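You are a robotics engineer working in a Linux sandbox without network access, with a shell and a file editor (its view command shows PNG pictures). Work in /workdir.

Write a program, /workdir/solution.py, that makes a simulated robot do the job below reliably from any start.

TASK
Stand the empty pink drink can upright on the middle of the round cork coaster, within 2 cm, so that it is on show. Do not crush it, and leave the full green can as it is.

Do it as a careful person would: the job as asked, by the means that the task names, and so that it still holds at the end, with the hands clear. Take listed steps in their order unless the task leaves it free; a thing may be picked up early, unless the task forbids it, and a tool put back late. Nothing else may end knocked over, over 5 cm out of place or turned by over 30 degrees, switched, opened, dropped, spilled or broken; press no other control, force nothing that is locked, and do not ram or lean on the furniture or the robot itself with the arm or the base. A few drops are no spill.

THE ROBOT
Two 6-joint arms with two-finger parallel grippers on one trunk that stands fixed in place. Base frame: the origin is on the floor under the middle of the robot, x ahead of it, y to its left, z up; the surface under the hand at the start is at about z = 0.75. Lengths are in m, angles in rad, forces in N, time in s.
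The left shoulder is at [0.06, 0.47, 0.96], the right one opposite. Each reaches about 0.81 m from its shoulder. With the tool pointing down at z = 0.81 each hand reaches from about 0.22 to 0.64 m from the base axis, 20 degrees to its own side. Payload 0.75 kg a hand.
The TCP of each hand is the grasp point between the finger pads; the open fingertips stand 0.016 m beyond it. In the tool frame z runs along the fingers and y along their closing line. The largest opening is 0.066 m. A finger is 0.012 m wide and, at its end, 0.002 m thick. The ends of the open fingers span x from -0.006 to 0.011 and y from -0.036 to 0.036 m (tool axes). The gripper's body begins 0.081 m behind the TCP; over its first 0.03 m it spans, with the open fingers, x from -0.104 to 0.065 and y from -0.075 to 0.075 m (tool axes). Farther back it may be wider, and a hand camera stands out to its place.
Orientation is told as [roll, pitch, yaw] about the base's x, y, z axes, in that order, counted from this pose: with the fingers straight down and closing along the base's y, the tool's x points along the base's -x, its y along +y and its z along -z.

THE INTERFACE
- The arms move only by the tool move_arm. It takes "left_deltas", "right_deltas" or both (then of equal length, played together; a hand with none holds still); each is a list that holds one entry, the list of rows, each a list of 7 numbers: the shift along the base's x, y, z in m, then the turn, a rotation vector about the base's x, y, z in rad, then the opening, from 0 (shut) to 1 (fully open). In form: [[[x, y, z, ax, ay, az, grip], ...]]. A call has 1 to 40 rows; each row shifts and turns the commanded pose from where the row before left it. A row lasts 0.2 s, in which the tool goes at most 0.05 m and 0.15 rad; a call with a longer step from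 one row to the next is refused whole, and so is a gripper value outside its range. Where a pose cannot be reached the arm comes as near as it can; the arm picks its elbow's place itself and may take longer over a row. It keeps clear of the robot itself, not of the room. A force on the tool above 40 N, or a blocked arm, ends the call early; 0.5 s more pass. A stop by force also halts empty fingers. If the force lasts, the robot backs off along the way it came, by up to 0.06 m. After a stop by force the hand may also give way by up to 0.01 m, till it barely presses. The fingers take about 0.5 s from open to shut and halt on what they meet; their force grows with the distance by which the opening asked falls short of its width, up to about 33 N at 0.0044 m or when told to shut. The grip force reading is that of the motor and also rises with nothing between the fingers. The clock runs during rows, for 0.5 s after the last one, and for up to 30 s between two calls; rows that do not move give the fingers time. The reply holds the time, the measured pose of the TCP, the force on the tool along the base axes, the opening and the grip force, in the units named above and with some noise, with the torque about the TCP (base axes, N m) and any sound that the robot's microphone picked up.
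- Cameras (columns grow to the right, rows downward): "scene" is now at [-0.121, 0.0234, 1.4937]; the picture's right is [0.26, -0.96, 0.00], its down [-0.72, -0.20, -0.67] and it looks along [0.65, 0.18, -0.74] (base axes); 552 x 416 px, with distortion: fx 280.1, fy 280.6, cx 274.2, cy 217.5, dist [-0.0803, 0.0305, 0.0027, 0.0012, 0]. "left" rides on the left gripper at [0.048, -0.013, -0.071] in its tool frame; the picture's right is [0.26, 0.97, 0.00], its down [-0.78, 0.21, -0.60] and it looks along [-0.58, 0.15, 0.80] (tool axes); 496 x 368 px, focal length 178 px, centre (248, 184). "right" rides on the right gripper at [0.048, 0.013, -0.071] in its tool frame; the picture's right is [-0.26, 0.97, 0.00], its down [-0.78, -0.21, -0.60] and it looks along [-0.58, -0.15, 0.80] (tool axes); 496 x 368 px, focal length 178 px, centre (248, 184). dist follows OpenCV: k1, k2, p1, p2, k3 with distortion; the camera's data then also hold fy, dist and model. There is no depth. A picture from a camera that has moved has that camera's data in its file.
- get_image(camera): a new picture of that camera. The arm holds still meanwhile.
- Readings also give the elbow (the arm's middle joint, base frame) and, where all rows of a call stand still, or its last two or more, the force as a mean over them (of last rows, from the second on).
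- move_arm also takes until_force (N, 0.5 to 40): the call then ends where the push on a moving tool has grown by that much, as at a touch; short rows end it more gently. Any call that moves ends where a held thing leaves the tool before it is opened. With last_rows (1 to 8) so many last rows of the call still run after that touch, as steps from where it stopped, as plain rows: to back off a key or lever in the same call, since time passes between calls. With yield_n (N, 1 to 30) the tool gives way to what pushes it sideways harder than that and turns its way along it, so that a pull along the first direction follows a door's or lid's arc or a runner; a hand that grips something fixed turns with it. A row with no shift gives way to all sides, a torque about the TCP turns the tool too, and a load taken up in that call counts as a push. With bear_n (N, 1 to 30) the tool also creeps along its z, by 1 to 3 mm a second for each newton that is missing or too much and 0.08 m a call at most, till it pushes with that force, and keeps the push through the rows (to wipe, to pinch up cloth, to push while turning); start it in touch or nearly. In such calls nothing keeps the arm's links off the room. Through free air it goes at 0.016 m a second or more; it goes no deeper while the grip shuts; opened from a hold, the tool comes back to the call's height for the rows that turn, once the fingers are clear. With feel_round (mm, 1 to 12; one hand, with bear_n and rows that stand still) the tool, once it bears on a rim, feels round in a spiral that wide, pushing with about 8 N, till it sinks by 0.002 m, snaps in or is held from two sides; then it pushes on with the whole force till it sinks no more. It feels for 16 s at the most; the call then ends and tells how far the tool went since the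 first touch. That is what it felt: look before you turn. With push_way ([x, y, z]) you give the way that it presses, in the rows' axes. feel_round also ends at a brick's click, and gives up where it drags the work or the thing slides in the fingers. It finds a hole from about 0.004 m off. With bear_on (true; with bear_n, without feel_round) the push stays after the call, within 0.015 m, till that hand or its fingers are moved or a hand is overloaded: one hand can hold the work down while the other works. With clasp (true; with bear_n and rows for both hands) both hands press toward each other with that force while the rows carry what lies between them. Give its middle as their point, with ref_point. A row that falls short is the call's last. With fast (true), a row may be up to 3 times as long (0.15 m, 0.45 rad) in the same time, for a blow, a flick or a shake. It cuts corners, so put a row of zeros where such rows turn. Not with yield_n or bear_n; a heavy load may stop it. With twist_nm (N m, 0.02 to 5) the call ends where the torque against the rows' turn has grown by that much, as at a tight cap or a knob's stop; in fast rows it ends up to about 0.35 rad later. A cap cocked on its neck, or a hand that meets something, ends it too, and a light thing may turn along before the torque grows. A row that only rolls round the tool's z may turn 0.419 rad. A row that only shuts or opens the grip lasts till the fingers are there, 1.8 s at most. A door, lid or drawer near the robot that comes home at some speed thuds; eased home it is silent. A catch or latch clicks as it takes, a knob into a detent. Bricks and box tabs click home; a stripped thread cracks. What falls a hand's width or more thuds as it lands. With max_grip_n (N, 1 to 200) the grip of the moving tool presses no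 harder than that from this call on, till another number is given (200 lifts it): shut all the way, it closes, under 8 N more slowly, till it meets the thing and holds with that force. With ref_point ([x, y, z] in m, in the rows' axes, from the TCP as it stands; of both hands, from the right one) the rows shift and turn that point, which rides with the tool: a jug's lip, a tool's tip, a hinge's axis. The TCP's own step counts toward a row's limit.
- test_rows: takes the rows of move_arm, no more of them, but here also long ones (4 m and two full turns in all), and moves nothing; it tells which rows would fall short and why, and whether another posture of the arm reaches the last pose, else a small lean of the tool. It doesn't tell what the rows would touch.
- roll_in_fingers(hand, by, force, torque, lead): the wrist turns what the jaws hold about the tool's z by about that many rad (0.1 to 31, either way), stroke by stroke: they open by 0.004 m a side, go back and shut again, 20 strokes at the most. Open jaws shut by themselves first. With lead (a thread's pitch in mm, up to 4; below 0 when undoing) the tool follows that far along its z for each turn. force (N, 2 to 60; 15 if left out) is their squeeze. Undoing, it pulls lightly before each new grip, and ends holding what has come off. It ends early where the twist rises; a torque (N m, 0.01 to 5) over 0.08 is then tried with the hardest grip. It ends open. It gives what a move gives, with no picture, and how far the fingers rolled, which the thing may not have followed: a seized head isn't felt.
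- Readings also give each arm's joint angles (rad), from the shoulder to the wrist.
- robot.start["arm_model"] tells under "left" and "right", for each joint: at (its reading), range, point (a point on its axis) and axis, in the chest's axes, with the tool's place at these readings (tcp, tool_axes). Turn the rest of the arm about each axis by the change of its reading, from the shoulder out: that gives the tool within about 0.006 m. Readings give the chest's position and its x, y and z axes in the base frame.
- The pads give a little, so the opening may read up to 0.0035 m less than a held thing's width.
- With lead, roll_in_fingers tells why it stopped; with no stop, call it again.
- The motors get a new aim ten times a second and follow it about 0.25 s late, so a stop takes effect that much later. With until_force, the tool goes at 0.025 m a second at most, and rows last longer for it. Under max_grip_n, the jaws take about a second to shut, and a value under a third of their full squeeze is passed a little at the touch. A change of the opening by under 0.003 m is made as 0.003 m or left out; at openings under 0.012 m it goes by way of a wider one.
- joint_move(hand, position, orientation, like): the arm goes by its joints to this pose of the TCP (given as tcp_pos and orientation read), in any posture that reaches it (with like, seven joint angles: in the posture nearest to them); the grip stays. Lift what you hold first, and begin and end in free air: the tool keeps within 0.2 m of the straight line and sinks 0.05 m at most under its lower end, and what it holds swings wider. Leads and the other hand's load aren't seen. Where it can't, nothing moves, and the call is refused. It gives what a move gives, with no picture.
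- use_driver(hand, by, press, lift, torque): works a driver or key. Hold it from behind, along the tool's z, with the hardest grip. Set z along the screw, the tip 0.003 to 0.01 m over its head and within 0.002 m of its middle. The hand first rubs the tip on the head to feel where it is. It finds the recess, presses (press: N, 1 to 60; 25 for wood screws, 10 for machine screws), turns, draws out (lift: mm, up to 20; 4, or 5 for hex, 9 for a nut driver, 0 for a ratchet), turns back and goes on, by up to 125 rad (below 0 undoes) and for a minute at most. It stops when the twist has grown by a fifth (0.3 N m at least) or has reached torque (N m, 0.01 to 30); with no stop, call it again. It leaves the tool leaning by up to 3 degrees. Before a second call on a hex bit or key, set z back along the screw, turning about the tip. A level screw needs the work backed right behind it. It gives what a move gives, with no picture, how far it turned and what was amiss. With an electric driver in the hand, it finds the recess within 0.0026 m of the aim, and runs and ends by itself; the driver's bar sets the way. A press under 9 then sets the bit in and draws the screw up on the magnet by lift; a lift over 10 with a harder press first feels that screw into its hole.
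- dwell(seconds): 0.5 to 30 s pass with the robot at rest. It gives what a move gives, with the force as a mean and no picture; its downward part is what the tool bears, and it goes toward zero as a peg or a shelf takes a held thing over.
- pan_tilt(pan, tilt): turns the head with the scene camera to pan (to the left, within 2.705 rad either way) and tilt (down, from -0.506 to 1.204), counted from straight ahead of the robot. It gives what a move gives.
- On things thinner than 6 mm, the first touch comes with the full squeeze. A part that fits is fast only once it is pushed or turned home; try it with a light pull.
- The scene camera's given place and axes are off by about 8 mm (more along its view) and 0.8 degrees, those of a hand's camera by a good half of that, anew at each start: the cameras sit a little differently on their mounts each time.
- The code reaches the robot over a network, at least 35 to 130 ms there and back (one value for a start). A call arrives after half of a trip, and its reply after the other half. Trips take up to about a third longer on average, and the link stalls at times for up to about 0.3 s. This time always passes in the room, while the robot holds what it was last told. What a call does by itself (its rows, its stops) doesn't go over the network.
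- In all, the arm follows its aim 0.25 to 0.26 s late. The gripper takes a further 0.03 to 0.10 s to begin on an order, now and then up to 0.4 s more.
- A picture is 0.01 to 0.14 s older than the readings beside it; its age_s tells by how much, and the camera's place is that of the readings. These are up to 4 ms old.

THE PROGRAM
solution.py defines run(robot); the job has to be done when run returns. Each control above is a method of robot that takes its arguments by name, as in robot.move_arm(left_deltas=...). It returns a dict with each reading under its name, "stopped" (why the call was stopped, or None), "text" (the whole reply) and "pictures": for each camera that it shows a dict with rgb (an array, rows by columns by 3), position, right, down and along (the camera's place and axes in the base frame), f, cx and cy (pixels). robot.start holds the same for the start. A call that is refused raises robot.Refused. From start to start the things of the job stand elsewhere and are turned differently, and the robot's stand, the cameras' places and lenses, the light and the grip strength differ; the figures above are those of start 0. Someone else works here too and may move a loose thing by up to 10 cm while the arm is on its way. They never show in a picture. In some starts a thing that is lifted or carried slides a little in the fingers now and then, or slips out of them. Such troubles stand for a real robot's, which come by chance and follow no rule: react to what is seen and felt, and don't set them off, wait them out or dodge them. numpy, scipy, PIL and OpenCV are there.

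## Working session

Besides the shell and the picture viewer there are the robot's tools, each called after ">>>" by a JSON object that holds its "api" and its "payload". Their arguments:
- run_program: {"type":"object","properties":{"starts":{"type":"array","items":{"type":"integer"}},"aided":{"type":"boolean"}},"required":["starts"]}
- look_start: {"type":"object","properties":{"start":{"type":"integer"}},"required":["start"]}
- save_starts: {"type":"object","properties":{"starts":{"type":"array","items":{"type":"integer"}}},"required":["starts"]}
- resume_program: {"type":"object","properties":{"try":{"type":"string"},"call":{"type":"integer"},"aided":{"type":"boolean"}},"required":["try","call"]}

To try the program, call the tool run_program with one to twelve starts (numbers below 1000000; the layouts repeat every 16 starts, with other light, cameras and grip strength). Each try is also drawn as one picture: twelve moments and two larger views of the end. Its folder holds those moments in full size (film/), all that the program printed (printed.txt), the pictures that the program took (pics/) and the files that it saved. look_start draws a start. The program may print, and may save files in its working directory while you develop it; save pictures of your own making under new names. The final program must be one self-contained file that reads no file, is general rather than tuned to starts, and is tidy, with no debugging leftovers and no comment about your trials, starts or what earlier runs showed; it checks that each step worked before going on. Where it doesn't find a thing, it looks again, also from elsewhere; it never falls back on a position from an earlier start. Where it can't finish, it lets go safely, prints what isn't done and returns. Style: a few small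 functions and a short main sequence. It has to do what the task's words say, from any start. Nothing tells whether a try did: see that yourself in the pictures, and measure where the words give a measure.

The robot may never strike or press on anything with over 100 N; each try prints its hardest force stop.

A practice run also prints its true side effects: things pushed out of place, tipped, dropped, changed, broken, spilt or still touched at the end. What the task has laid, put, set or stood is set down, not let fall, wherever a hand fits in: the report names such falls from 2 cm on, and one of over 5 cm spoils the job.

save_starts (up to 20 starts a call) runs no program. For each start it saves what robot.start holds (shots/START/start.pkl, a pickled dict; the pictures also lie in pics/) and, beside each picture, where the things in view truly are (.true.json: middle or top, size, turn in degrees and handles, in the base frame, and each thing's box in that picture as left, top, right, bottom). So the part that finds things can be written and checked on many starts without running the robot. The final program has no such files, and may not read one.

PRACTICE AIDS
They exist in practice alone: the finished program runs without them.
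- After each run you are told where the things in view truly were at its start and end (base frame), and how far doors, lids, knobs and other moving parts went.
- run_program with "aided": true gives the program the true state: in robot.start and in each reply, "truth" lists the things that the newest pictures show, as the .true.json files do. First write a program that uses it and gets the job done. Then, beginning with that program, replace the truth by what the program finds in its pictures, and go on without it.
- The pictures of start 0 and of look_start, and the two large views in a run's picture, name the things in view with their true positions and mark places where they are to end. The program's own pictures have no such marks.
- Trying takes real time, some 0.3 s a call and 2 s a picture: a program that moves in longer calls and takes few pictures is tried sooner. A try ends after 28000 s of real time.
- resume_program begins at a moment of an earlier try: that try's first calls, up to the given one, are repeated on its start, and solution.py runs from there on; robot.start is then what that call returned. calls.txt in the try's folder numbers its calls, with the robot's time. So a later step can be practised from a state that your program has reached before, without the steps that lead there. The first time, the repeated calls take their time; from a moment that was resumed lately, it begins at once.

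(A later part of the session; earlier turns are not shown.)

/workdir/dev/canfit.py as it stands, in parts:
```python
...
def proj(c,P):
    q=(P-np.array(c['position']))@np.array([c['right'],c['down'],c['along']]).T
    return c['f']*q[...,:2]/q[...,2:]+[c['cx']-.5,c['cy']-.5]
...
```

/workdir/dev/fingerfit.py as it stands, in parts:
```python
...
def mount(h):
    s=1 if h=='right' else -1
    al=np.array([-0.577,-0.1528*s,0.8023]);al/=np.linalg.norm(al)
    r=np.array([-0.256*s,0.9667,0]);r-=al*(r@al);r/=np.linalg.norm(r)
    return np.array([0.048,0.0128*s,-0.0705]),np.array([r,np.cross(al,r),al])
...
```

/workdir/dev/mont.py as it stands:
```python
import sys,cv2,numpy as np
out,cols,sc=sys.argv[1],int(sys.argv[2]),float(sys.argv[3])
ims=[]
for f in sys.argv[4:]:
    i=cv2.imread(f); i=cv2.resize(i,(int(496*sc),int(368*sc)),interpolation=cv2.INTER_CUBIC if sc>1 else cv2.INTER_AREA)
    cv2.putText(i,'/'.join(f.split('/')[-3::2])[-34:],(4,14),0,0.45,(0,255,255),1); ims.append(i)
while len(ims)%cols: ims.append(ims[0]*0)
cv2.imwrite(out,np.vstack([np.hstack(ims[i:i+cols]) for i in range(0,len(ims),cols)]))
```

View /tmp/a.png

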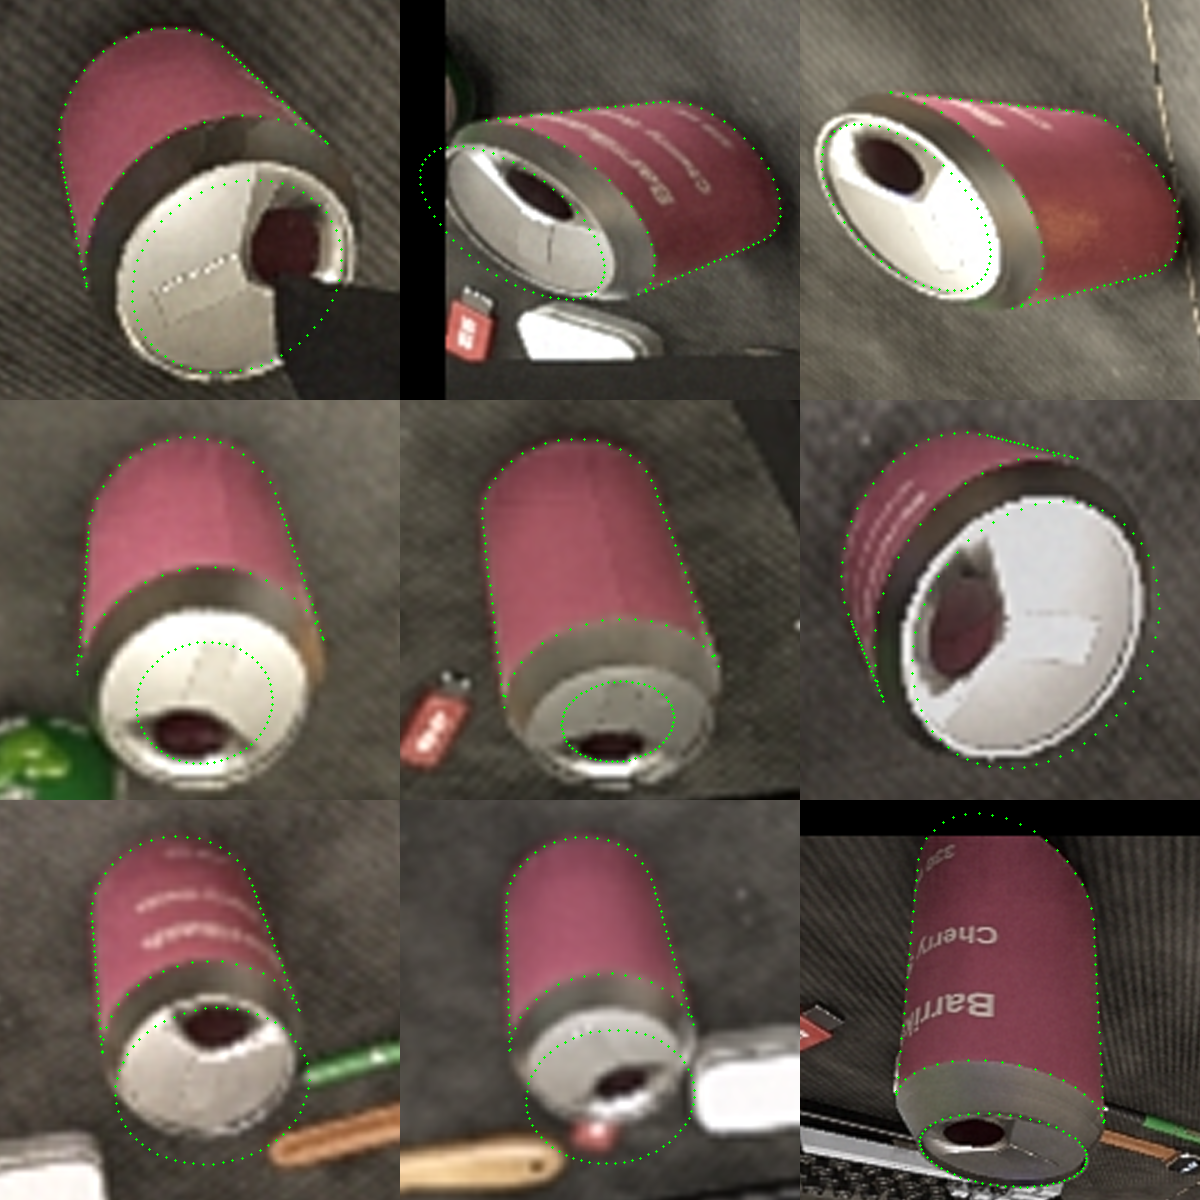

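```bash
cd /workdir; cat > dev/vision.py <<'E'
"""Stand the empty pink can on the middle of the cork coaster.

The can's body is as wide as the open jaws, so it is taken from above by its narrower rim.
"""
from collections import namedtuple

import cv2
import numpy as np
from scipy.ndimage import gaussian_filter, map_coordinates
from scipy.optimize import least_squares
from scipy.spatial.transform import Rotation

DESK = 0.75
CAN_RADIUS, CAN_HEIGHT = 0.033, 0.115
CAN_PRINT = (0.004, 0.102)            # heights between which a can's wall is coloured
COASTER_RADIUS, COASTER_HEIGHT = 0.05, 0.006
OPEN_GAP = 0.066
# Corners of the +y finger's outline (tool axes, jaws shut): back, tip, tip, front.
FINGER = np.array([[0.0152, 0.0156, -0.0188], [0.0069, 0.0009, 0.0187],
                   [-0.0028, 0.0002, 0.0171], [-0.0221, 0.0054, -0.0389]])
UP = np.array([0.0, 0.0, 1.0])

Found = namedtuple("Found", "foot axis")    # middle of a thing's underside, and its own up


def unit(v):
    return v / np.linalg.norm(v, axis=-1, keepdims=True)


# ---------------------------------------------------------------- seeing

class View:
    """A picture, with the camera's place and the pixels that the robot's fingers hide."""

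    def __init__(self, picture, position=None, axes=None):
        self.rgb = gaussian_filter(picture["rgb"].astype(float), (0.7, 0.7, 0))
        self.position = np.array(picture["position"]) if position is None else position
        self.axes = np.array([picture[k] for k in ("right", "down", "along")]) if axes is None else axes
        self.focal = np.array([picture["f"], picture.get("fy", picture["f"])])
        self.centre = np.array([picture["cx"], picture["cy"]]) - 0.5
        self.dist = picture.get("dist", np.zeros(5))
        self.visible = np.pad(np.ones(np.array(self.rgb.shape[:2]) - 6), 3)

    def project(self, points):
        q = (points - self.position) @ self.axes.T
        x, y = np.moveaxis(q[..., :2] / np.maximum(q[..., 2:], 1e-3), -1, 0)
        k1, k2, p1, p2, k3 = self.dist
        r2 = x * x + y * y
        k = 1 + r2 * (k1 + r2 * (k2 + r2 * k3))
        bent = [x * k + 2 * p1 * x * y + p2 * (r2 + 2 * x * x), y * k + 2 * p2 * x * y + p1 * (r2 + 2 * y * y)]
        return np.stack(bent, -1) * self.focal + self.centre


def sample(image, pixels):
    return map_coordinates(image, [pixels[..., 1], pixels[..., 0]], order=1)


def normals(curves):
    along = unit(np.gradient(curves, axis=-2))
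    return np.stack([along[..., 1], -along[..., 0]], -1)


def fit_edges(image, visible, outline, guess, prior, spread, reaches, contrast):
    """Adjust the parameters until outline(parameters) lies on edges with the bright side inward.

    Returns the parameters and the share of the outline that was matched.
    """
    for reach in reaches:
        curves = outline(guess)
        pixels, out = curves.reshape(-1, 1, 2), normals(curves).reshape(-1, 1, 2)
        probes = pixels + np.arange(-reach, reach + 0.1, 0.2)[:, None] * out
        step = (sample(image, probes - out) - sample(image, probes + out)) * (sample(visible, probes) > 0.99)
        edges = probes[np.arange(len(probes)), step.argmax(1)]
        good = (step.max(1) > contrast) & (sample(visible, pixels[:, 0]) > 0.99)

        def misses(x):
            return ((outline(x).reshape(-1, 2) - edges) * out[:, 0]).sum(1)[good]

        guess = least_squares(lambda x: np.r_[2 * misses(x), (x - prior) / spread], guess, x_scale=spread,
                              loss="soft_l1" if reach > 3 else "cauchy").x
    return guess, np.sum(np.abs(misses(guess)) < 1) / len(good)


def pinkness(rgb):
    r, g, b = np.moveaxis(rgb, -1, 0)
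    return np.minimum(r + b - 2 * g, 1.5 * (r - g))


def greenness(rgb):
    r, g, b = np.moveaxis(rgb, -1, 0)
    return 2 * (g - np.maximum(r, b))


def corkness(rgb):
    r, g, b = np.moveaxis(rgb, -1, 0)
    return np.minimum(1.3 * (r - b), 2.5 * (g - b))


def can_outline(view, foot, axis):
    """Border of the coloured wall as this camera sees it: upper arc, side, lower arc, side."""
    foot = foot[..., None, None, :]
    towards = view.position - foot
    towards = towards - (towards @ axis)[..., None] * axis
    distance = np.linalg.norm(towards, axis=-1, keepdims=True)
    towards = towards / distance
    t, one = np.linspace(-0.95, 0.95, 16), np.ones(16)
    angle = np.array([t, one, -t, -one])[..., None] * np.arccos(np.minimum(CAN_RADIUS / distance, 0.99))
    height = np.interp(np.array([one, -t, -one, t]), [-1, 1], CAN_PRINT)[..., None]
    radial = np.cos(angle) * towards - np.sin(angle) * np.cross(axis, towards)
    return view.project(foot + CAN_RADIUS * radial + height * axis)


def coaster_outline(view, foot, axis):
    first = unit(np.cross([0, 1, 0], axis))
    angle = np.linspace(0, 2 * np.pi, 64, endpoint=False).reshape(4, 16, 1)
    radial = np.cos(angle) * first - np.sin(angle) * np.cross(axis, first)
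    return view.project(foot[..., None, None, :] + COASTER_RADIUS * radial + 0.8 * COASTER_HEIGHT * axis)


def search_desk(view, mask, outline, xs, ys, z):
    """The place on a grid where the outline is best filled by the mask, and how well (1 at most)."""
    feet = np.stack(np.meshgrid(xs, ys, [z]), -1).reshape(-1, 3)
    border = outline(view, feet, UP)[:, :, 1::3].reshape(len(feet), -1, 2)
    middle = border.mean(1, keepdims=True)
    inner, outer = [np.concatenate([middle + k * (border - middle) for k in ks], 1) for ks in ((0.4, 0.8), (1.25,))]
    seen = np.maximum(sample(view.visible, inner).mean(1), 0.5)
    score = sample(mask, inner).mean(1) / seen - sample(mask, outer).mean(1)
    return feet[score.argmax()], score.max()


Thing = namedtuple("Thing", "name colour purity outline filled")
PINK_CAN = Thing("pink can", pinkness, 0.16, can_outline, 0.45)
GREEN_CAN = Thing("green can", greenness, 0.12, can_outline, 0.2)
COASTER = Thing("coaster", corkness, 0.13, coaster_outline, 0.5)


def locate(view, thing, near=None, within=0.15):
    """Find a thing that stands on the desk, anywhere or near a point; None if it isn't seen."""
    colour = thing.colour(view.rgb)
    mask = ((colour > thing.purity * view.rgb.sum(2)) & (colour > 18)) * view.visible
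    if near is None:
        grid = np.arange(0.2, 0.75, 0.008), np.arange(-0.6, 0.6, 0.008), DESK
    else:
        steps = np.arange(-within, within, 0.005)
        grid = near[0] + steps, near[1] + steps, near[2]
    foot, score = search_desk(view, mask, thing.outline, *grid)
    if score < thing.filled:
        return None
    guess = np.r_[foot, 0, 0]
    by_hand = near is not None
    spread = np.array([0.03, 0.03, 0.012, 0.06, 0.06] if by_hand else [0.03, 0.03, 1e-4, 1e-4, 1e-4])
    x, matched = fit_edges(colour, view.visible, lambda x: thing.outline(view, x[:3], unit(np.r_[x[3:], 1])),
                           guess, guess, spread, (10, 6, 4, 2, 2) if by_hand else (3, 2), 5)
    LOG.append((thing.name, score, matched))
    return Found(x[:3], unit(np.r_[x[3:], 1])) if matched > 0.3 else None
LOG = []

def finger_outline(view, shift, turn, gap):
    """Both fingers' edges in the picture of a view in tool axes, its camera shifted and turned."""
    corners = FINGER + [0, gap / 2, 0]
    t = np.linspace(0.1, 0.97, 12)[:, None]
    edges = np.array([b + t * (a - b) for a, b in zip(corners[1:], corners[:-1])])
    edges = np.concatenate([edges[:, ::-1], edges * [1, -1, 1]])
    rays = edges - view.position - shift[..., None, None, :]
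    return view.project(view.position + rays @ Rotation.from_rotvec(turn).as_matrix())


def calibrate(view, darkness):
    """Where a hand's camera truly sits (position, axes), from the open fingers in its pictures."""
    steps = np.arange(-0.016, 0.0161, 0.0016)
    shifts = np.stack(np.meshgrid(steps, steps, steps), -1).reshape(-1, 3)
    curves = finger_outline(view, shifts, np.zeros(3), OPEN_GAP)
    out = 2 * normals(curves)
    score = np.clip(sample(darkness, curves - out) - sample(darkness, curves + out), -0.3, 0.3).mean((1, 2))
    x, matched = fit_edges(darkness, view.visible, lambda x: finger_outline(view, x[:3], x[3:], OPEN_GAP),
                           np.r_[shifts[score.argmax()], 0, 0, 0], np.zeros(6), np.repeat([0.005, 0.006], 3),
                           (3, 2, 1.5), 0.03)
    LOG.append(("fingers", score.max(), matched, x))
    return view.position + x[:3], view.axes @ Rotation.from_rotvec(x[3:]).as_matrix().T
E
cat > dev/test_scene.py <<'E'
import sys,pickle,json,glob,time;sys.path.insert(0,'dev')
from vision import *
np.set_printoptions(precision=1,suppress=True,linewidth=200)
R0=np.diag([-1.,1,-1])
for d in sorted(glob.glob('shots/*'),key=lambda p:int(p[6:])):
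    st=pickle.load(open(d+'/start.pkl','rb'));v=View(st['pictures']['scene']);th={}
    for c in['scene','left','right']:
        for t in json.load(open(f'{d}/pics/000_{c}.true.json'))['things']:
            if 'centre' in t: th[t['name']]=np.array(t['centre'])
    o=d;t0=time.time()
    for T,n in[(PINK_CAN,'empty drink can'),(COASTER,'coaster'),(GREEN_CAN,'drink can')]:
        LOG.clear();f=locate(v,T)
        o+=f' | {None if f is None else (f.foot-th[n])[:2]*1e3 if n in th else "?"} {["%.2f %.2f"%l[1:3] for l in LOG]}'
    for h in['right','left']:
        p=np.array(st[h+'_tcp_pos']);R=Rotation.from_euler('xyz',st[h+'_orientation']).as_matrix()@R0
        w=View(st['pictures'][h]);w.position=(w.position-p)@R;w.axes=w.axes@R
        LOG.clear();calibrate(w,-np.log(w.rgb.mean(2)+10));l=LOG[0];o+=' | %.2f %.2f %s'%(l[1],l[2],l[3][:3]*1e3)
    print(o,'%.1fs'%(time.time()-t0))
E
python3 dev/test_scene.py
```

```text
shots/0 | None ['0.83 0.16'] | [ 3.8 21.4] ['1.00 1.00'] | None ['0.66 0.20'] | 0.29 0.93 [-0.2 -1.6 -2.6] | 0.29 0.94 [-3.2  0.9 -0.3] 0.7s
shots/1 | None ['0.88 0.19'] | [-20.2   4.4] ['0.97 1.00'] | None ['0.67 0.23'] | 0.28 0.96 [ 0.  -3.1 -2.7] | 0.28 0.96 [-2.6 -3.1 -2.3] 0.6s
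shots/2 | None ['0.89 0.16'] | [12.3 -4.6] ['0.72 0.98'] | None ['0.74 0.05'] | 0.27 0.93 [3.3 3.9 4.4] | 0.25 0.89 [ 0.8 -3.1 -0.1] 0.6s
shots/3 | None ['0.76 0.05'] | [-5.6 -2.5] ['0.91 1.00'] | None ['0.78 0.23'] | 0.29 0.96 [0.5 5.3 2. ] | 0.27 0.93 [-7.8  1.5  6.5] 0.6s
shots/4 | None ['0.80 0.09'] | [-17.7  -9.6] ['0.63 1.00'] | None ['0.64 0.22'] | 0.30 0.96 [-0.8  4.5  3.8] | 0.22 0.88 [-2.6 -2.9  6.9] 0.6s
shots/5 | None ['0.91 0.16'] | [-6.  16.3] ['0.85 1.00'] | None ['0.68 0.09'] | 0.29 0.96 [ 3.8  1.4 -7.4] | 0.28 0.97 [-5.4  2.9  5.5] 0.6s
shots/6 | None ['0.91 0.16'] | [7.4 9.5] ['0.74 0.95'] | None ['0.76 0.23'] | 0.30 0.99 [-3.  -0.5 -2. ] | 0.27 0.97 [ 0.7 -4.3  1.2] 0.6s
shots/7 | None ['0.85 0.11'] | [  7.2 -16.6] ['0.86 0.98'] | [ 12.  -13.7] ['0.71 0.34'] | 0.27 0.85 [-4.9  1.8  2.7] | 0.29 0.97 [ 1.  -2.7 -4.2] 0.6s
shots/8 | None ['0.80 0.19'] | [-7.8 -0.9] ['0.92 0.98'] | None ['0.79 0.23'] | 0.28 0.94 [ 6.2  0.2 -7.4] | 0.24 0.88 [-0.3  3.6 -6.2] 0.7s
shots/9 | None ['0.80 0.19'] | [ -7.5 -12. ] ['0.94 1.00'] | None ['0.77 0.11'] | 0.28 0.99 [ 2.6  1.  -0.6] | 0.17 0.69 [ 1.5  2.9 -1. ] 0.6s
shots/10 | None ['0.95 0.12'] | [ -6.1 -10.4] ['0.91 1.00'] | None ['0.74 0.06'] | 0.30 0.96 [-2.9  2.1 -6.3] | 0.29 1.00 [ 5.2  2.  -3.4] 0.6s
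shots/11 | None ['0.92 0.17'] | [-211.5  177.7] ['0.75 0.38'] | None ['0.69 0.25'] | 0.29 0.94 [-10.2  -1.2   4.2] | 0.29 1.00 [ 2.4 -1.1 -7. ] 0.6s
shots/12 | None ['0.85 0.16'] | [ 6.8 -7.2] ['0.90 1.00'] | None ['0.74 0.11'] | 0.29 0.92 [ 0.5 -0.1  1.2] | 0.24 0.86 [-5.9 -3.6 10.5] 0.6s
shots/13 | None ['0.88 0.16'] | [10.3  1. ] ['0.86 1.00'] | None ['0.69 0.14'] | 0.27 0.89 [ 2.1  3.3 -3.6] | 0.30 0.96 [0.3 1.2 0.5] 0.7s
shots/14 | None ['0.84 0.12'] | None ['0.56 0.12'] | None ['0.61 0.25'] | 0.29 0.94 [-6.1  1.1  4.4] | 0.25 0.88 [4.  0.8 0.3] 0.6s
shots/15 | None ['0.87 0.06'] | [ 3.7 -0.2] ['0.90 1.00'] | None ['0.71 0.08'] | 0.27 0.93 [ 0.3 -7.5  4. ] | 0.24 0.96 [ 2.4 -0.8  1.4] 0.6s
```

```bash
cd /workdir; sed -i 's/radial = np.cos(angle) \* towards - np.sin/radial = np.cos(angle) * towards + np.sin/' dev/vision.py; python3 dev/test_scene.py | cut -d'|' -f1,2,4 | head -5
cat > dev/colors.py <<'E'
import sys,pickle,json,glob,time;sys.path.insert(0,'dev')
from vision import *
np.set_printoptions(precision=0,suppress=True,linewidth=200)
for d in sorted(glob.glob('shots/*'),key=lambda p:int(p[6:])):
    o=d
    for c in['scene','left','right']:
        im=cv2.imread(f'{d}/pics/000_{c}.png')[...,::-1]
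        for t in json.load(open(f'{d}/pics/000_{c}.true.json'))['things']:
            if t['name']=='coaster' and 'box' in t:
                l,tp,r,b=t['box'];p=im[(3*tp+b)//4:(tp+3*b)//4,(3*l+r)//4:(l+3*r)//4].reshape(-1,3).astype(float)
                if len(p): m=np.median(p,0);o+=f' {c} {m} {corkness(m)/m.sum():.2f}'
    st=pickle.load(open(d+'/start.pkl','rb'));v=View(st['pictures']['scene'])
    m=np.array([sample(v.rgb[...,k],v.project(np.array([[.25,.1,.75],[.26,0,.75],[.4,-.4,.75]]))) for k in range(3)]).T
    print(o,'| floor?',m[0],m[1],'desk',m[2])
E
python3 dev/colors.py
```

```text
shots/0 | [ 6.7 25.6] ['0.84 0.81'] | [-13.6  38. ] ['0.68 0.31'] 
shots/1 | [-17.6   6.2] ['0.85 0.86'] | ? ['0.64 0.56'] 
shots/2 | [10.9 -7.9] ['0.88 0.86'] | [ -3.  -13.3] ['0.70 0.31'] 
shots/3 | [-2.3 -3.1] ['0.77 0.84'] | [ 2.2 -8.5] ['0.75 0.66'] 
shots/4 | [-10.  -6.] ['0.81 0.86'] | [-29.4  -1.5] ['0.66 0.38'] 
shots/0 scene [232. 195. 135.] 0.22 left [218. 179. 126.] 0.23 right [199. 163. 112.] 0.24 | floor? [47. 39. 27.] [45. 35. 26.] desk [61. 58. 52.]
shots/1 scene [242. 195. 135.] 0.24 left [204. 172. 119.] 0.22 | floor? [69. 54. 40.] [60. 46. 33.] desk [66. 60. 53.]
shots/2 scene [252. 207. 136.] 0.25 left [244. 196. 126.] 0.27 right [244. 198. 127.] 0.27 | floor? [48. 38. 26.] [48. 38. 27.] desk [71. 65. 56.]
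shots/3 scene [234. 203. 144.] 0.20 left [248. 215. 155.] 0.20 right [252. 208. 147.] 0.22 | floor? [46. 38. 27.] [25. 23. 17.] desk [72. 69. 60.]
shots/4 scene [189. 150.  93.] 0.29 left [221. 182. 117.] 0.26 right [213. 179. 121.] 0.23 | floor? [18. 14.  8.] [52. 48. 41.] desk [43. 40. 35.]
shots/5 scene [236. 198. 138.] 0.22 left [255. 234. 163.] 0.18 right [246. 207. 150.] 0.21 | floor? [59. 48. 32.] [46. 34. 23.] desk [83. 79. 72.]
shots/6 scene [238. 198. 131.] 0.25 left [255. 231. 159.] 0.19 | floor? [64. 53. 37.] [54. 44. 30.] desk [71. 68. 59.]
shots/7 scene [237. 202. 142.] 0.21 left [42. 30. 25.] 0.13 right [252. 225. 173.] 0.16 | floor? [39. 29. 19.] [45. 36. 26.] desk [40. 39. 33.]
shots/8 scene [228. 200. 143.] 0.19 left [247. 212. 151.] 0.20 right [255. 249. 174.] 0.15 | floor? [75. 63. 48.] [56. 48. 34.] desk [85. 84. 76.]
shots/9 scene [190. 155.  98.] 0.27 left [229. 192. 130.] 0.23 right [253. 214. 145.] 0.23 | floor? [35. 29. 20.] [15. 15. 10.] desk [48. 46. 40.]
shots/10 scene [248. 213. 150.] 0.21 left [197. 175. 128.] 0.18 right [245. 212. 152.] 0.20 | floor? [76. 61. 41.] [66. 52. 36.] desk [63. 59. 50.]
shots/11 scene [222. 189. 127.] 0.23 left [254. 211. 139.] 0.25 right [229. 189. 126.] 0.25 | floor? [60. 49. 33.] [60. 49. 34.] desk [74. 71. 62.]
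shots/12 scene [209. 165. 110.] 0.27 left [231. 191. 135.] 0.22 right [220. 182. 131.] 0.22 | floor? [41. 31. 22.] [34. 25. 17.] desk [51. 48. 43.]
shots/13 scene [255. 224. 151.] 0.21 left [255. 219. 153.] 0.21 right [254. 220. 154.] 0.21 | floor? [75. 60. 42.] [60. 48. 32.] desk [90. 86. 74.]
shots/14 scene [252. 202. 138.] 0.25 left [255. 255. 196.] 0.11 right [236. 206. 154.] 0.18 | floor? [54. 38. 26.] [50. 38. 26.] desk [78. 68. 57.]
shots/15 scene [221. 180. 120.] 0.25 left [225. 183. 118.] 0.26 right [253. 211. 150.] 0.22 | floor? [39. 32. 22.] [27. 24. 18.] desk [54. 52. 48.]
```

```bash
cd /workdir; python3 - <<'E'
s=open('dev/vision.py').read()
s=s.replace("return np.minimum(1.3 * (r - b), 2.5 * (g - b))","return np.minimum(r - b, 2 * (g - b)) * r / 400")
s=s.replace('Thing("coaster", corkness, 0.13,','Thing("coaster", corkness, 0.025,')
s=s.replace("if matched > 0.3 else","if matched > thing.filled * 0.6 else")
open('dev/vision.py','w').write(s)
E
python3 dev/test_scene.py | cut -d'|' -f1-4
cat > dev/arm.py <<'E'


# ---------------------------------------------------------------- moving

HOME_AXES = np.diag([-1.0, 1.0, -1.0])
SHOULDER = {"left": np.array([0.06, 0.47]), "right": np.array([0.06, -0.47])}
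TIP = np.array([0.002, 0.0, 0.018])         # middle between the fingertips, tool axes


def turn_between(a, b):
    return Rotation.from_matrix(b @ a.T).as_rotvec()


class Hand:
    """One arm: its readings, its moves and its camera."""

    def __init__(self, robot, side):
        self.robot, self.side, self.grip = robot, side, 1.0
        self.read(robot.start)
        given = View(robot.start["pictures"][side])
        self.given_mount = (given.position - self.tcp) @ self.axes, given.axes @ self.axes
        self.finger_pictures = []

    def read(self, reply):
        self.tcp = np.array(reply[self.side + "_tcp_pos"])
        self.axes = Rotation.from_euler("xyz", reply[self.side + "_orientation"]).as_matrix() @ HOME_AXES
        self.gap = reply[self.side + "_finger_gap"]
        self.tip = self.tcp + self.axes @ TIP
        self.reply = reply

    def step(self, shift=np.zeros(3), turn=np.zeros(3), pace=0.03, **options):
        count = int(np.ceil(max(np.linalg.norm(shift) / pace, np.linalg.norm(turn) / 0.12, 1)))
        rows = [[*(shift / count), *(turn / count), self.grip]] * count + [[0, 0, 0, 0, 0, 0, self.grip]]
        self.read(self.robot.move_arm(**{self.side + "_deltas": [np.array(rows).tolist()]}, **options))

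    def go(self, tip, axes=None, pace=0.03, **options):
        axes = self.axes if axes is None else axes
        self.step(tip - axes @ TIP - self.tcp, turn_between(self.axes, axes), pace, **options)

    def look(self):
        picture = self.robot.get_image(camera=self.side)["pictures"][self.side]
        if self.gap > OPEN_GAP - 0.0007:
            own = View(picture, *self.given_mount)
            self.finger_pictures.append(-np.log(own.rgb.mean(2) + 10))
            self.mount = calibrate(own, np.mean(self.finger_pictures, 0))
        view = View(picture, self.tcp + self.axes @ self.mount[0], self.mount[1] @ self.axes.T)
        own = View(picture, *self.mount)
        for side in (1, -1):
            corners = own.project((FINGER + [0, self.gap / 2, 0]) * [1, side, 1])
            corners[[0, 3]] += 3 * (corners[[0, 3]] - corners[[1, 2]])
            polygon = [corners.round().astype(np.int32)]
            cv2.fillPoly(view.visible, polygon, 0)
            cv2.polylines(view.visible, polygon, True, 0, 7)
        return view

    def facing(self, point, lean):
        away = point[:2] - SHOULDER[self.side]
        return Rotation.from_euler("yz", [-lean, np.arctan2(away[1], away[0])]).as_matrix() @ HOME_AXES
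E
cat > dev/exp2.py <<'E'

def truth(robot_reply):
    return [(t['centre'],t['tilt']) for t in robot_reply.get('truth',[]) if t['name']=='empty drink can']
def mm(v): return np.round(np.array(v)*1e3,1)
def run(robot):
    np.set_printoptions(suppress=True,linewidth=200)
    v=View(robot.start['pictures']['scene']); can=locate(v,PINK_CAN)
    hands={s:Hand(robot,s) for s in SHOULDER}
    side=min(SHOULDER,key=lambda s:np.linalg.norm(can.foot[:2]-SHOULDER[s]));h=hands[side]
    for s,o in hands.items():
        if s!=side: p=np.array([0.3,SHOULDER[s][1]*0.85,1.0]);o.go(p,o.facing(p,0))
    LEAN=0.15
    def obs(tag):
        nonlocal can
        LOG.clear();c=locate(h.look(),PINK_CAN,can.foot)
        if c: can=c
        top=can.foot+CAN_HEIGHT*can.axis
        print(tag,'top',mm(top),'rel(tool)',mm((top-h.tip)@h.axes),'dz',mm(top[2]-h.tip[2]),'axis',np.degrees(can.axis[:2]).round(1),'axis.y %.1f'%np.degrees(can.axis@h.axes[:,1]),'gap',h.gap,h.reply[side+'_gripper_force'],h.reply[side+'_wrist_force'],[('%.2f %.2f'%l[1:3])+(str(mm(l[3][:3])) if len(l)>3 else '') for l in LOG],truth(h.reply),h.reply['stopped'])
    def aim(d,pace=0.03):
        A=Rotation.align_vectors([can.axis],[UP])[0].as_matrix()@h.facing(can.foot,LEAN)
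        h.go(can.foot+(CAN_HEIGHT+d)*can.axis,A,pace)
    for d in [0.09,0.06,0.04,0.02]:
        aim(d);obs('hover %g'%d)
    for depth,force in [(0.004,4),(0.007,4),(0.010,4),(0.007,8)]:
        for d in [0.008,0.005,-depth,-depth]:
            aim(d,0.005);obs('aim %g'%d)
        h.grip=0;h.step(max_grip_n=force);h.step();obs('SHUT %g'%force)
        h.step(np.array([0,0,0.02]),pace=0.005);obs('lifted')
        h.step(np.array([0,0,0.0]),pace=0.005);obs('lifted')
        h.step(np.array([0,0,-0.02]),pace=0.005);obs('down')
        h.grip=1;h.step();obs('open')
        h.step(np.array([0,0,0.03]),pace=0.01);obs('up')
E
cat dev/vision.py dev/arm.py dev/exp2.py > solution.py
```

```text
shots/0 | [ 6.7 25.6] ['0.84 0.81'] | [ 5.4 21.3] ['1.00 0.94'] | [-13.6  38. ] ['0.68 0.31'] 
shots/1 | [-17.6   6.2] ['0.85 0.86'] | [-18.7   3.7] ['1.00 0.94'] | ? ['0.64 0.56'] 
shots/2 | [10.9 -7.9] ['0.88 0.86'] | [13.1 -3.8] ['1.00 1.00'] | [ -3.  -13.3] ['0.70 0.31'] 
shots/3 | [-2.3 -3.1] ['0.77 0.84'] | [-4.7 -2.2] ['1.00 1.00'] | [ 2.2 -8.5] ['0.75 0.66'] 
shots/4 | [-10.  -6.] ['0.81 0.86'] | [-16.7  -9.8] ['1.00 0.89'] | [-29.4  -1.5] ['0.66 0.38'] 
shots/5 | [-0.9 18.1] ['0.89 0.86'] | [-6.4 16.5] ['1.00 1.00'] | [-14.5  19.1] ['0.65 0.41'] 
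shots/6 | [16.   8.3] ['0.90 0.91'] | [ 8.7 10.3] ['1.00 1.00'] | ? ['0.74 0.39'] 
shots/7 | [ 11.7 -18.7] ['0.86 0.84'] | [  8.1 -16.6] ['1.00 1.00'] | [ 17.2 -25.2] ['0.74 0.45'] 
shots/8 | [-4.6 -3.3] ['0.78 0.84'] | [-6.9 -0.3] ['1.00 1.00'] | [  0.1 -11. ] ['0.77 0.64'] 
shots/9 | [ -1.2 -10.3] ['0.81 0.80'] | [ -7.2 -11.9] ['1.00 1.00'] | [-18.1  -3.5] ['0.72 0.38'] 
shots/10 | [ -2.8 -12.2] ['0.96 0.83'] | [ -5.8 -11.1] ['1.00 1.00'] | [-10.6 -18.1] ['0.68 0.39'] 
shots/11 | [16.6 12.4] ['0.92 0.91'] | [13.1 16.8] ['1.00 1.00'] | [29.2  1.9] ['0.68 0.58'] 
shots/12 | [11.7 -7.9] ['0.88 0.83'] | [ 7.3 -6.9] ['1.00 1.00'] | [ -4.7 -10.7] ['0.72 0.38'] 
shots/13 | [11.9  2.5] ['0.89 0.83'] | [10.8  1.3] ['1.00 0.98'] | [-12.4  12.1] ['0.66 0.33'] 
shots/14 | [12.9 -6.2] ['0.87 0.84'] | [10.3 -6.1] ['1.00 1.00'] | [ 23.  -11.5] ['0.62 0.58'] 
shots/15 | [ 5.8 -3. ] ['0.85 0.84'] | [ 3.8 -0. ] ['1.00 1.00'] | [-11.6  -4.6] ['0.74 0.38'] 
```

>>> {"api": "run_program", "payload": {"starts": [4], "aided": true}}

```text
start 4: the program ran to its end; ended at 89 s after 93 calls; force stops 0; side effects: none; picture: runs/003_start4/film.png
truly, at the start (base frame, m): empty drink can middle [0.31, 0.147, 0.807], turned -73.0 degrees; coaster top [0.45, 0.295, 0.756], turned 93.0 degrees; drink can middle [0.415, -0.066, 0.807], turned -90.0 degrees; coaster middle [0.45, 0.295, 0.753], turned 93.0 degrees; pen middle [0.533, 0.1, 0.755], turned -88.0 degrees; blue phone middle [0.572, 0.355, 0.754], turned 11.0 degrees; earbud case lid middle [0.555, -0.05, 0.771], turned to -0.0 degrees (shut 0.0, open 105.0); earbud case middle [0.555, -0.05, 0.758], turned -98.0 degrees; blue pencil middle [0.579, 0.649, 0.819], turned -86.0 degrees; desk lamp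 middle [0.496, 0.742, 0.955], turned 85.0 degrees; yellow pencil middle [0.592, 0.648, 0.828], turned -86.0 degrees; long watch strap middle [0.577, 0.1, 0.752], turned to 0.8 degrees (shut -20.0, open 75.0); pen pot middle [0.578, 0.635, 0.799], turned -90.0 degrees; smart watch middle [0.575, 0.165, 0.755], turned 2.0 degrees; buckle watch strap middle [0.573, 0.218, 0.752], turned to 0.9 degrees (shut -20.0, open 75.0); control key middle [0.659, 0.052, 0.776], slid to -0.0 (shut 0.0, open 0.004)
truly, at the end (base frame, m): empty drink can middle [0.307, 0.14, 0.807], turned -79.0 degrees; coaster top [0.45, 0.295, 0.756], turned 93.0 degrees; drink can middle [0.415, -0.066, 0.807], turned -90.0 degrees; coaster middle [0.45, 0.295, 0.753], turned 93.0 degrees; pen middle [0.533, 0.1, 0.755], turned -88.0 degrees; socket block switch middle [0.328, -0.6, 0.791], turned to 7.0 degrees (shut -7.0, open 7.0); long watch strap middle [0.577, 0.1, 0.752], turned to 0.8 degrees (shut -20.0, open 75.0); buckle watch strap middle [0.573, 0.218, 0.752], turned to 0.9 degrees (shut -20.0, open 75.0); earbud case lid middle [0.555, -0.05, 0.771], turned to -0.0 degrees (shut 0.0, open 105.0); earbud case middle [0.555, -0.05, 0.758], turned -98.0 degrees; mouse dock plug middle [0.484, -0.6, 0.805], turned -90.0 degrees; blue phone middle [0.572, 0.355, 0.754], turned 11.0 degrees; mouse dock lead middle [0.553, -0.507, 0.763]; control key middle [0.659, 0.052, 0.776], slid to -0.0 (shut 0.0, open 0.004); system key middle [0.658, 0.029, 0.776], slid to -0.0 (shut 0.0, open 0.004); paint brush middle [0.567, -0.265, 0.758], turned -99.0 degrees
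truly, parts that move: earbud case lid turns from 0 (shut) to 105 (open) degrees: -0 at the start, -0 to -0 on the way, -0 at the end; long watch strap turns from -20 (shut) to 75 (open) degrees: 0.8 at the start, 0.8 to 0.8 on the way, 0.8 at the end; buckle watch strap turns from -20 (shut) to 75 (open) degrees: 0.9 at the start, 0.9 to 0.9 on the way, 0.9 at the end; control key slides from 0 (shut) to 4 (open) mm: -0 at the start, -0 to -0 on the way, -0 at the end; socket block switch turns from -7 (shut) to 7 (open) degrees: 7 at the start, 7 to 7 on the way, 7 at the end; desk lamp switch slides from 0 (shut) to 2 (open) mm: -0 at the start, -0 to -0 on the way, -0 at the end; system key slides from 0 (shut) to 4 (open) mm: -0 at the start, -0 to -0 on the way, -0 at the end
now the measured one
down top [308.6 131.2 865.7] rel(tool) [-1.5 -6.2 -2.7] dz 2.8 axis [-0.8  0.3] axis.y 0.0 gap 0.018 2.6 [2.7, -3.0, 22.4] ['0.64 0.88'] [([0.308, 0.139, 0.807], 2)] None
open top [298.8 128.1 867.5] rel(tool) [  1.8 -15.9  -3.9] dz 3.2 axis [-5.2 -1.4] axis.y -4.2 gap 0.0655 0.1 [-1.3, 0.9, 1.5] ['0.29 0.99[-1.8 -2.6  7.6]', '0.61 0.89'] [([0.303, 0.137, 0.809], 5)] None
up top [306.5 134.  866.2] rel(tool) [-8.9 -5.2  0.8] dz 0.4 axis [-1.7  1.4] axis.y -0.0 gap 0.0655 0.0 [-3.4, 3.9, -6.7] ['0.29 0.99[-1.7 -2.5  7.5]', '0.62 0.88'] [([0.307, 0.14, 0.808], 0)] None
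aim 0.008 top [306.2 133.4 866.4] rel(tool) [-0.7 -1.1  4.3] dz -4.1 axis [-1.6  1.2] axis.y -0.1 gap 0.0655 0.1 [3.6, -5.2, -6.3] ['0.29 0.99[-1.7 -2.6  7.5]', '0.61 0.88'] [([0.307, 0.139, 0.807], 0)] None
aim 0.005 top [306.4 133.5 867.6] rel(tool) [ 3.3 -0.9  5. ] dz -5.6 axis [-1.6  1.5] axis.y 0.1 gap 0.0655 0.0 [8.4, -11.3, -4.2] ['0.29 0.99[-1.7 -2.5  7.5]', '0.56 0.88'] [([0.307, 0.139, 0.807], 0)] None
aim -0.007 top [306.  133.5 867. ] rel(tool) [4.1 0.3 2.4] dz -3.2 axis [-1.6  1.2] axis.y -0.1 gap 0.0655 0.1 [6.3, -7.3, 1.8] ['0.29 0.99[-1.7 -2.6  7.4]', '0.62 0.88'] [([0.307, 0.139, 0.807], 0)] None
aim -0.007 top [306.2 133.5 866. ] rel(tool) [2.5 0.5 0.7] dz -1.2 axis [-1.6  1.4] axis.y 0.0 gap 0.0655 0.0 [1.2, -1.5, 5.7] ['0.29 0.99[-1.7 -2.6  7.5]', '0.58 0.91'] [([0.307, 0.139, 0.807], 0)] None
SHUT 8 top [305.8 133.6 866.3] rel(tool) [ 0.7  0.2 -2. ] dz 1.8 axis [-1.8  1.3] axis.y -0.1 gap 0.0 0.1 [1.5, -2.1, 4.0] ['0.62 0.91'] [([0.307, 0.14, 0.807], 0)] None
lifted top [306.3 133.5 866.2] rel(tool) [-5.   0.4  2.1] dz -1.3 axis [-1.8  1.3] axis.y -0.1 gap 0.0 0.1 [-0.8, 0.4, -9.2] ['0.60 0.88'] [([0.307, 0.14, 0.807], 0)] None
lifted top [306.4 133.4 865.7] rel(tool) [-4.7 -0.3  3.3] dz -2.5 axis [-1.7  1.3] axis.y 0.1 gap 0.0 0.1 [0.9, 1.2, -9.1] ['0.58 0.88'] [([0.307, 0.14, 0.807], 0)] None
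down top [306.  133.5 866.8] rel(tool) [ 2.4  0.2 -0. ] dz -0.4 axis [-1.7  1.3] axis.y 0.1 gap 0.0 0.1 [2.3, -1.8, 6.4] ['0.57 0.88'] [([0.307, 0.14, 0.807], 0)] None
open top [306.1 133.3 866.1] rel(tool) [ 1.9 -0.4  0.4] dz -0.8 axis [-1.5  1.3] axis.y 0.4 gap 0.066 0.1 [-1.4, 0.6, -1.0] ['0.29 0.99[-1.8 -2.6  7.4]', '0.54 0.89'] [([0.307, 0.14, 0.807], 0)] None
up top [306.8 133.4 866.2] rel(tool) [-3.7 -0.1 12.2] dz -11.5 axis [-1.6  1.2] axis.y 0.3 gap 0.066 0.0 [-0.2, -0.6, -9.9] ['0.29 0.99[-1.8 -2.6  7.5]', '0.59 0.88'] [([0.307, 0.14, 0.807], 0)] None
```

```bash
cd /workdir; sed -e 's/axis.y/ay/; s/rel(tool)//; s/None$//; s/top //' runs/003_start4/printed.txt | sed -E "s/\['[^(]*\[\(/[(/" | head -38; ls runs/003_start4/pics | grep png | tr '\n' ' '
```

```text
hover 0.09 [300. 141. 865.]  [10.1 -2.1 88.8] dz -89.3 axis [0. 0.] ay -0.2 gap 0.066 0.0 [-7.8, 12.0, -4.8] [([0.31, 0.147, 0.807], 0)] 
hover 0.06 [310.3 140.8 873.1]  [ 7.2  9.1 57.1] dz -57.5 axis [-1.8  1.4] ay -0.7 gap 0.066 0.0 [1.8, -0.7, 6.2] [([0.31, 0.147, 0.807], 0)] 
hover 0.04 [310.8 141.  869.1]  [ 6.1  2.8 43.1] dz -43.4 axis [-1.6  1.4] ay 0.4 gap 0.066 0.1 [1.6, -2.4, 6.7] [([0.31, 0.147, 0.807], 0)] 
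hover 0.02 [310.  141.2 869.1]  [ 3.  -1.8 19.4] dz -19.6 axis [-1.7  1.4] ay -0.1 gap 0.066 0.1 [-3.2, 3.0, 2.0] [([0.31, 0.147, 0.807], 0)] 
aim 0.008 [309.7 141.1 867.9]  [ 2.5 -2.7 10.2] dz -10.5 axis [-1.7  1.1] ay 0.0 gap 0.066 0.1 [2.5, -1.9, 6.6] [([0.31, 0.147, 0.807], 0)] 
aim 0.005 [309.2 141.2 868.4]  [0.9 0.4 3.9] dz -4.0 axis [-1.7  1.3] ay 0.0 gap 0.066 0.0 [1.8, -1.5, 7.4] [([0.31, 0.147, 0.807], 0)] 
aim -0.004 [309.1 141.2 867.1]  [-0.3  0.5 -2.6] dz 2.7 axis [-1.8  1.3] ay 0.0 gap 0.066 0.1 [2.7, -1.5, 6.5] [([0.31, 0.147, 0.807], 0)] 
aim -0.004 [309.2 141.1 866.2]  [-1.2  0.8 -3.5] dz 3.7 axis [-1.7  1.2] ay 0.0 gap 0.066 0.1 [1.2, -2.4, 6.2] [([0.31, 0.147, 0.807], 0)] 
SHUT 4 [309.6 139.7 865.7]  [-2.3  0.2 -3.2] dz 3.5 axis [-1.7  1.2] ay -0.2 gap 0.0535 4.1 [-0.9, 1.7, 4.4] [([0.31, 0.146, 0.807], 0)] 
lifted [309.4 139.7 866.8]  [-8.   0.   0.3] dz 0.9 axis [-1.8  1.3] ay -0.3 gap 0.0307 0.1 [-1.7, 1.1, -0.9] [([0.31, 0.145, 0.807], 0)] stopped in row 5 (left hand): the held thing left the tool; the commanded pose is now the measured one
lifted [309.3 139.6 866.4]  [-7.9 -0.3  0.6] dz 0.5 axis [-1.9  1.4] ay -0.3 gap 0.015 0.1 [0.0, 1.5, 0.9] [([0.31, 0.145, 0.807], 0)] 
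down [311.3 136.9 864.8]  [-5.3 -0.1 -1.3] dz 2.2 axis [-1.   0.4] ay -0.2 gap 0.0003 0.1 [0.2, -1.1, 22.0] [([0.311, 0.144, 0.807], 1)] 
open [310.1 138.6 867. ]  [-3.  -0.3 -2.3] dz 2.8 axis [-1.9  1.2] ay -0.4 gap 0.0658 0.0 [0.3, -0.3, 0.8] [([0.311, 0.145, 0.807], 0)] 
up [310.8 138.9 865.3]  [-13.    0.4   2.9] dz -1.4 axis [-1.8  1.1] ay -0.3 gap 0.0658 0.0 [-0.3, 2.3, -7.7] [([0.311, 0.145, 0.807], 0)] 
aim 0.008 [310.6 138.5 866.2]  [0.3 0.1 5.1] dz -5.1 axis [-1.7  1.1] ay -0.2 gap 0.0658 0.1 [3.2, -3.5, -7.3] [([0.311, 0.145, 0.807], 0)] 
aim 0.005 [310.2 138.6 866.5]  [ 3.  -0.8  5.7] dz -6.2 axis [-1.6  1.2] ay 0.4 gap 0.0658 0.1 [7.0, -8.9, -4.7] [([0.311, 0.145, 0.807], 0)] 
aim -0.007 [310.  138.9 868. ]  [6.3 0.9 2.1] dz -3.4 axis [-1.7  1.4] ay -0.0 gap 0.0658 0.0 [3.8, -6.2, 3.8] [([0.311, 0.145, 0.807], 0)] 
aim -0.007 [310.1 138.9 866.8]  [ 0.6 -0.2 -1.3] dz 1.1 axis [-1.6  1.4] ay 0.1 gap 0.0658 0.0 [-1.3, 0.3, 5.2] [([0.311, 0.145, 0.807], 0)] 
SHUT 4 [304.1 134.  866.6]  [ -0.3 -10.8  -2.1] dz 1.9 axis [-4.7 -0.8] ay -3.3 gap 0.033 4.8 [1.9, 1.7, 7.1] [([0.308, 0.142, 0.808], 3)] stopped in row 1 (left hand): the held thing left the tool; the commanded pose is now the measured one
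lifted [310.8 138.1 865.9]  [-4.4 -3.   8.1] dz -7.3 axis [-1.8  1.2] ay 0.2 gap 0.009 0.1 [-0.9, 0.4, -9.0] [([0.311, 0.144, 0.807], 0)] 
lifted [310.7 138.2 866.8]  [-3.7 -3.1  8. ] dz -7.3 axis [-1.7  1.3] ay 0.4 gap 0.0 22.0 [1.2, 0.9, -8.0] [([0.311, 0.144, 0.807], 0)] 
down [310.7 138.2 866.8]  [ 2.3 -2.5  4. ] dz -4.4 axis [-1.7  1.3] ay 0.2 gap 0.0 22.0 [0.8, -1.9, 7.1] [([0.311, 0.144, 0.807], 0)] 
open [310.5 137.8 866.6]  [ 1.8 -3.4  4.2] dz -4.5 axis [-1.6  1.3] ay 0.5 gap 0.066 0.0 [0.1, 1.2, -1.1] [([0.311, 0.144, 0.807], 0)] 
up [310.8 138.1 867.6]  [-1.8 -2.6 15.5] dz -15.0 axis [-1.8  1.3] ay 0.3 gap 0.066 0.0 [0.3, -0.1, -10.5] [([0.311, 0.144, 0.807], 0)] 
aim 0.008 [310.5 138.1 868.3]  [ 7.  -1.  14.6] dz -15.7 axis [-1.7  1.3] ay 0.0 gap 0.066 0.0 [8.6, -9.0, 0.7] [([0.311, 0.144, 0.807], 0)] 
aim 0.005 [310.9 137.9 866.2]  [ 3.5 -0.  13.2] dz -13.7 axis [-1.5  1.4] ay 0.0 gap 0.066 0.0 [2.1, -1.2, 1.3] [([0.311, 0.144, 0.807], 0)] 
aim -0.01 [310.  138.1 866.2]  [-0.4  0.2 -8.5] dz 8.5 axis [-1.6  1.3] ay -0.1 gap 0.066 0.0 [0.3, 2.0, 4.7] [([0.311, 0.144, 0.807], 0)] 
aim -0.01 [310.2 138.5 865.7]  [-3.6  0.3 -9.6] dz 10.1 axis [-1.7  1.2] ay -0.1 gap 0.066 0.1 [-6.0, 7.3, 1.7] [([0.311, 0.144, 0.807], 0)] 
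SHUT 4 [310.3 137.7 865. ]  [-3.9  0.2 -8.9] dz 9.4 axis [-1.6  0.9] ay -0.4 gap 0.0592 4.9 [-6.3, 7.2, 2.3] [([0.311, 0.144, 0.808], 0)] 
lifted [309.3 138.5 865.6]  [-5.2  0.1 -4.3] dz 5.0 axis [-1.9  1.3] ay -0.4 gap 0.0548 3.3 [0.5, -0.3, -9.0] [([0.31, 0.144, 0.808], 0)] 
lifted [307.8 135.7 865.8]  [-4.8 -4.  -0.8] dz 1.5 axis [-1.6  1.3] ay 0.1 gap 0.037 0.0 [0.3, 1.1, -0.3] [([0.308, 0.142, 0.807], 0)] stopped in row 2 (left hand): the held thing left the tool; the commanded pose is now the measured one
down [308.6 131.2 865.7]  [-1.5 -6.2 -2.7] dz 2.8 axis [-0.8  0.3] ay 0.0 gap 0.018 2.6 [2.7, -3.0, 22.4] [([0.308, 0.139, 0.807], 2)] 
open [298.8 128.1 867.5]  [  1.8 -15.9  -3.9] dz 3.2 axis [-5.2 -1.4] ay -4.2 gap 0.0655 0.1 [-1.3, 0.9, 1.5] [([0.303, 0.137, 0.809], 5)] 
up [306.5 134.  866.2]  [-8.9 -5.2  0.8] dz 0.4 axis [-1.7  1.4] ay -0.0 gap 0.0655 0.0 [-3.4, 3.9, -6.7] [([0.307, 0.14, 0.808], 0)] 
aim 0.008 [306.2 133.4 866.4]  [-0.7 -1.1  4.3] dz -4.1 axis [-1.6  1.2] ay -0.1 gap 0.0655 0.1 [3.6, -5.2, -6.3] [([0.307, 0.139, 0.807], 0)] 
aim 0.005 [306.4 133.5 867.6]  [ 3.3 -0.9  5. ] dz -5.6 axis [-1.6  1.5] ay 0.1 gap 0.0655 0.0 [8.4, -11.3, -4.2] [([0.307, 0.139, 0.807], 0)] 
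aim -0.007 [306.  133.5 867. ]  [4.1 0.3 2.4] dz -3.2 axis [-1.6  1.2] ay -0.1 gap 0.0655 0.1 [6.3, -7.3, 1.8] [([0.307, 0.139, 0.807], 0)] 
aim -0.007 [306.2 133.5 866. ]  [2.5 0.5 0.7] dz -1.2 axis [-1.6  1.4] ay 0.0 gap 0.0655 0.0 [1.2, -1.5, 5.7] [([0.307, 0.139, 0.807], 0)] 
000_left.png 000_right.png 000_scene.png 004_left.png 006_left.png 008_left.png 010_left.png 013_left.png 015_left.png 017_left.png 019_left.png 023_left.png 025_left.png 027_left.png 030_left.png 032_left.png 034_left.png 037_left.png 039_left.png 041_left.png 043_left.png 047_left.png 049_left.png 051_left.png 054_left.png 056_left.png 058_left.png 061_left.png 063_left.png 065_left.png 068_left.png 071_left.png 073_left.png 076_left.png 078_left.png 080_left.png 083_left.png 085_left.png 087_left.png 089_left.png 092_left.png 096_left.png 098_left.png 100_left.png 103_left.png 105_left.png 107_left.png 
```

```bash
cd /workdir; python3 dev/mont.py /tmp/a.png 3 1.1 runs/003_start4/pics/{004,023,047,071,073,078}_left.png
```

```text
(no output)
```

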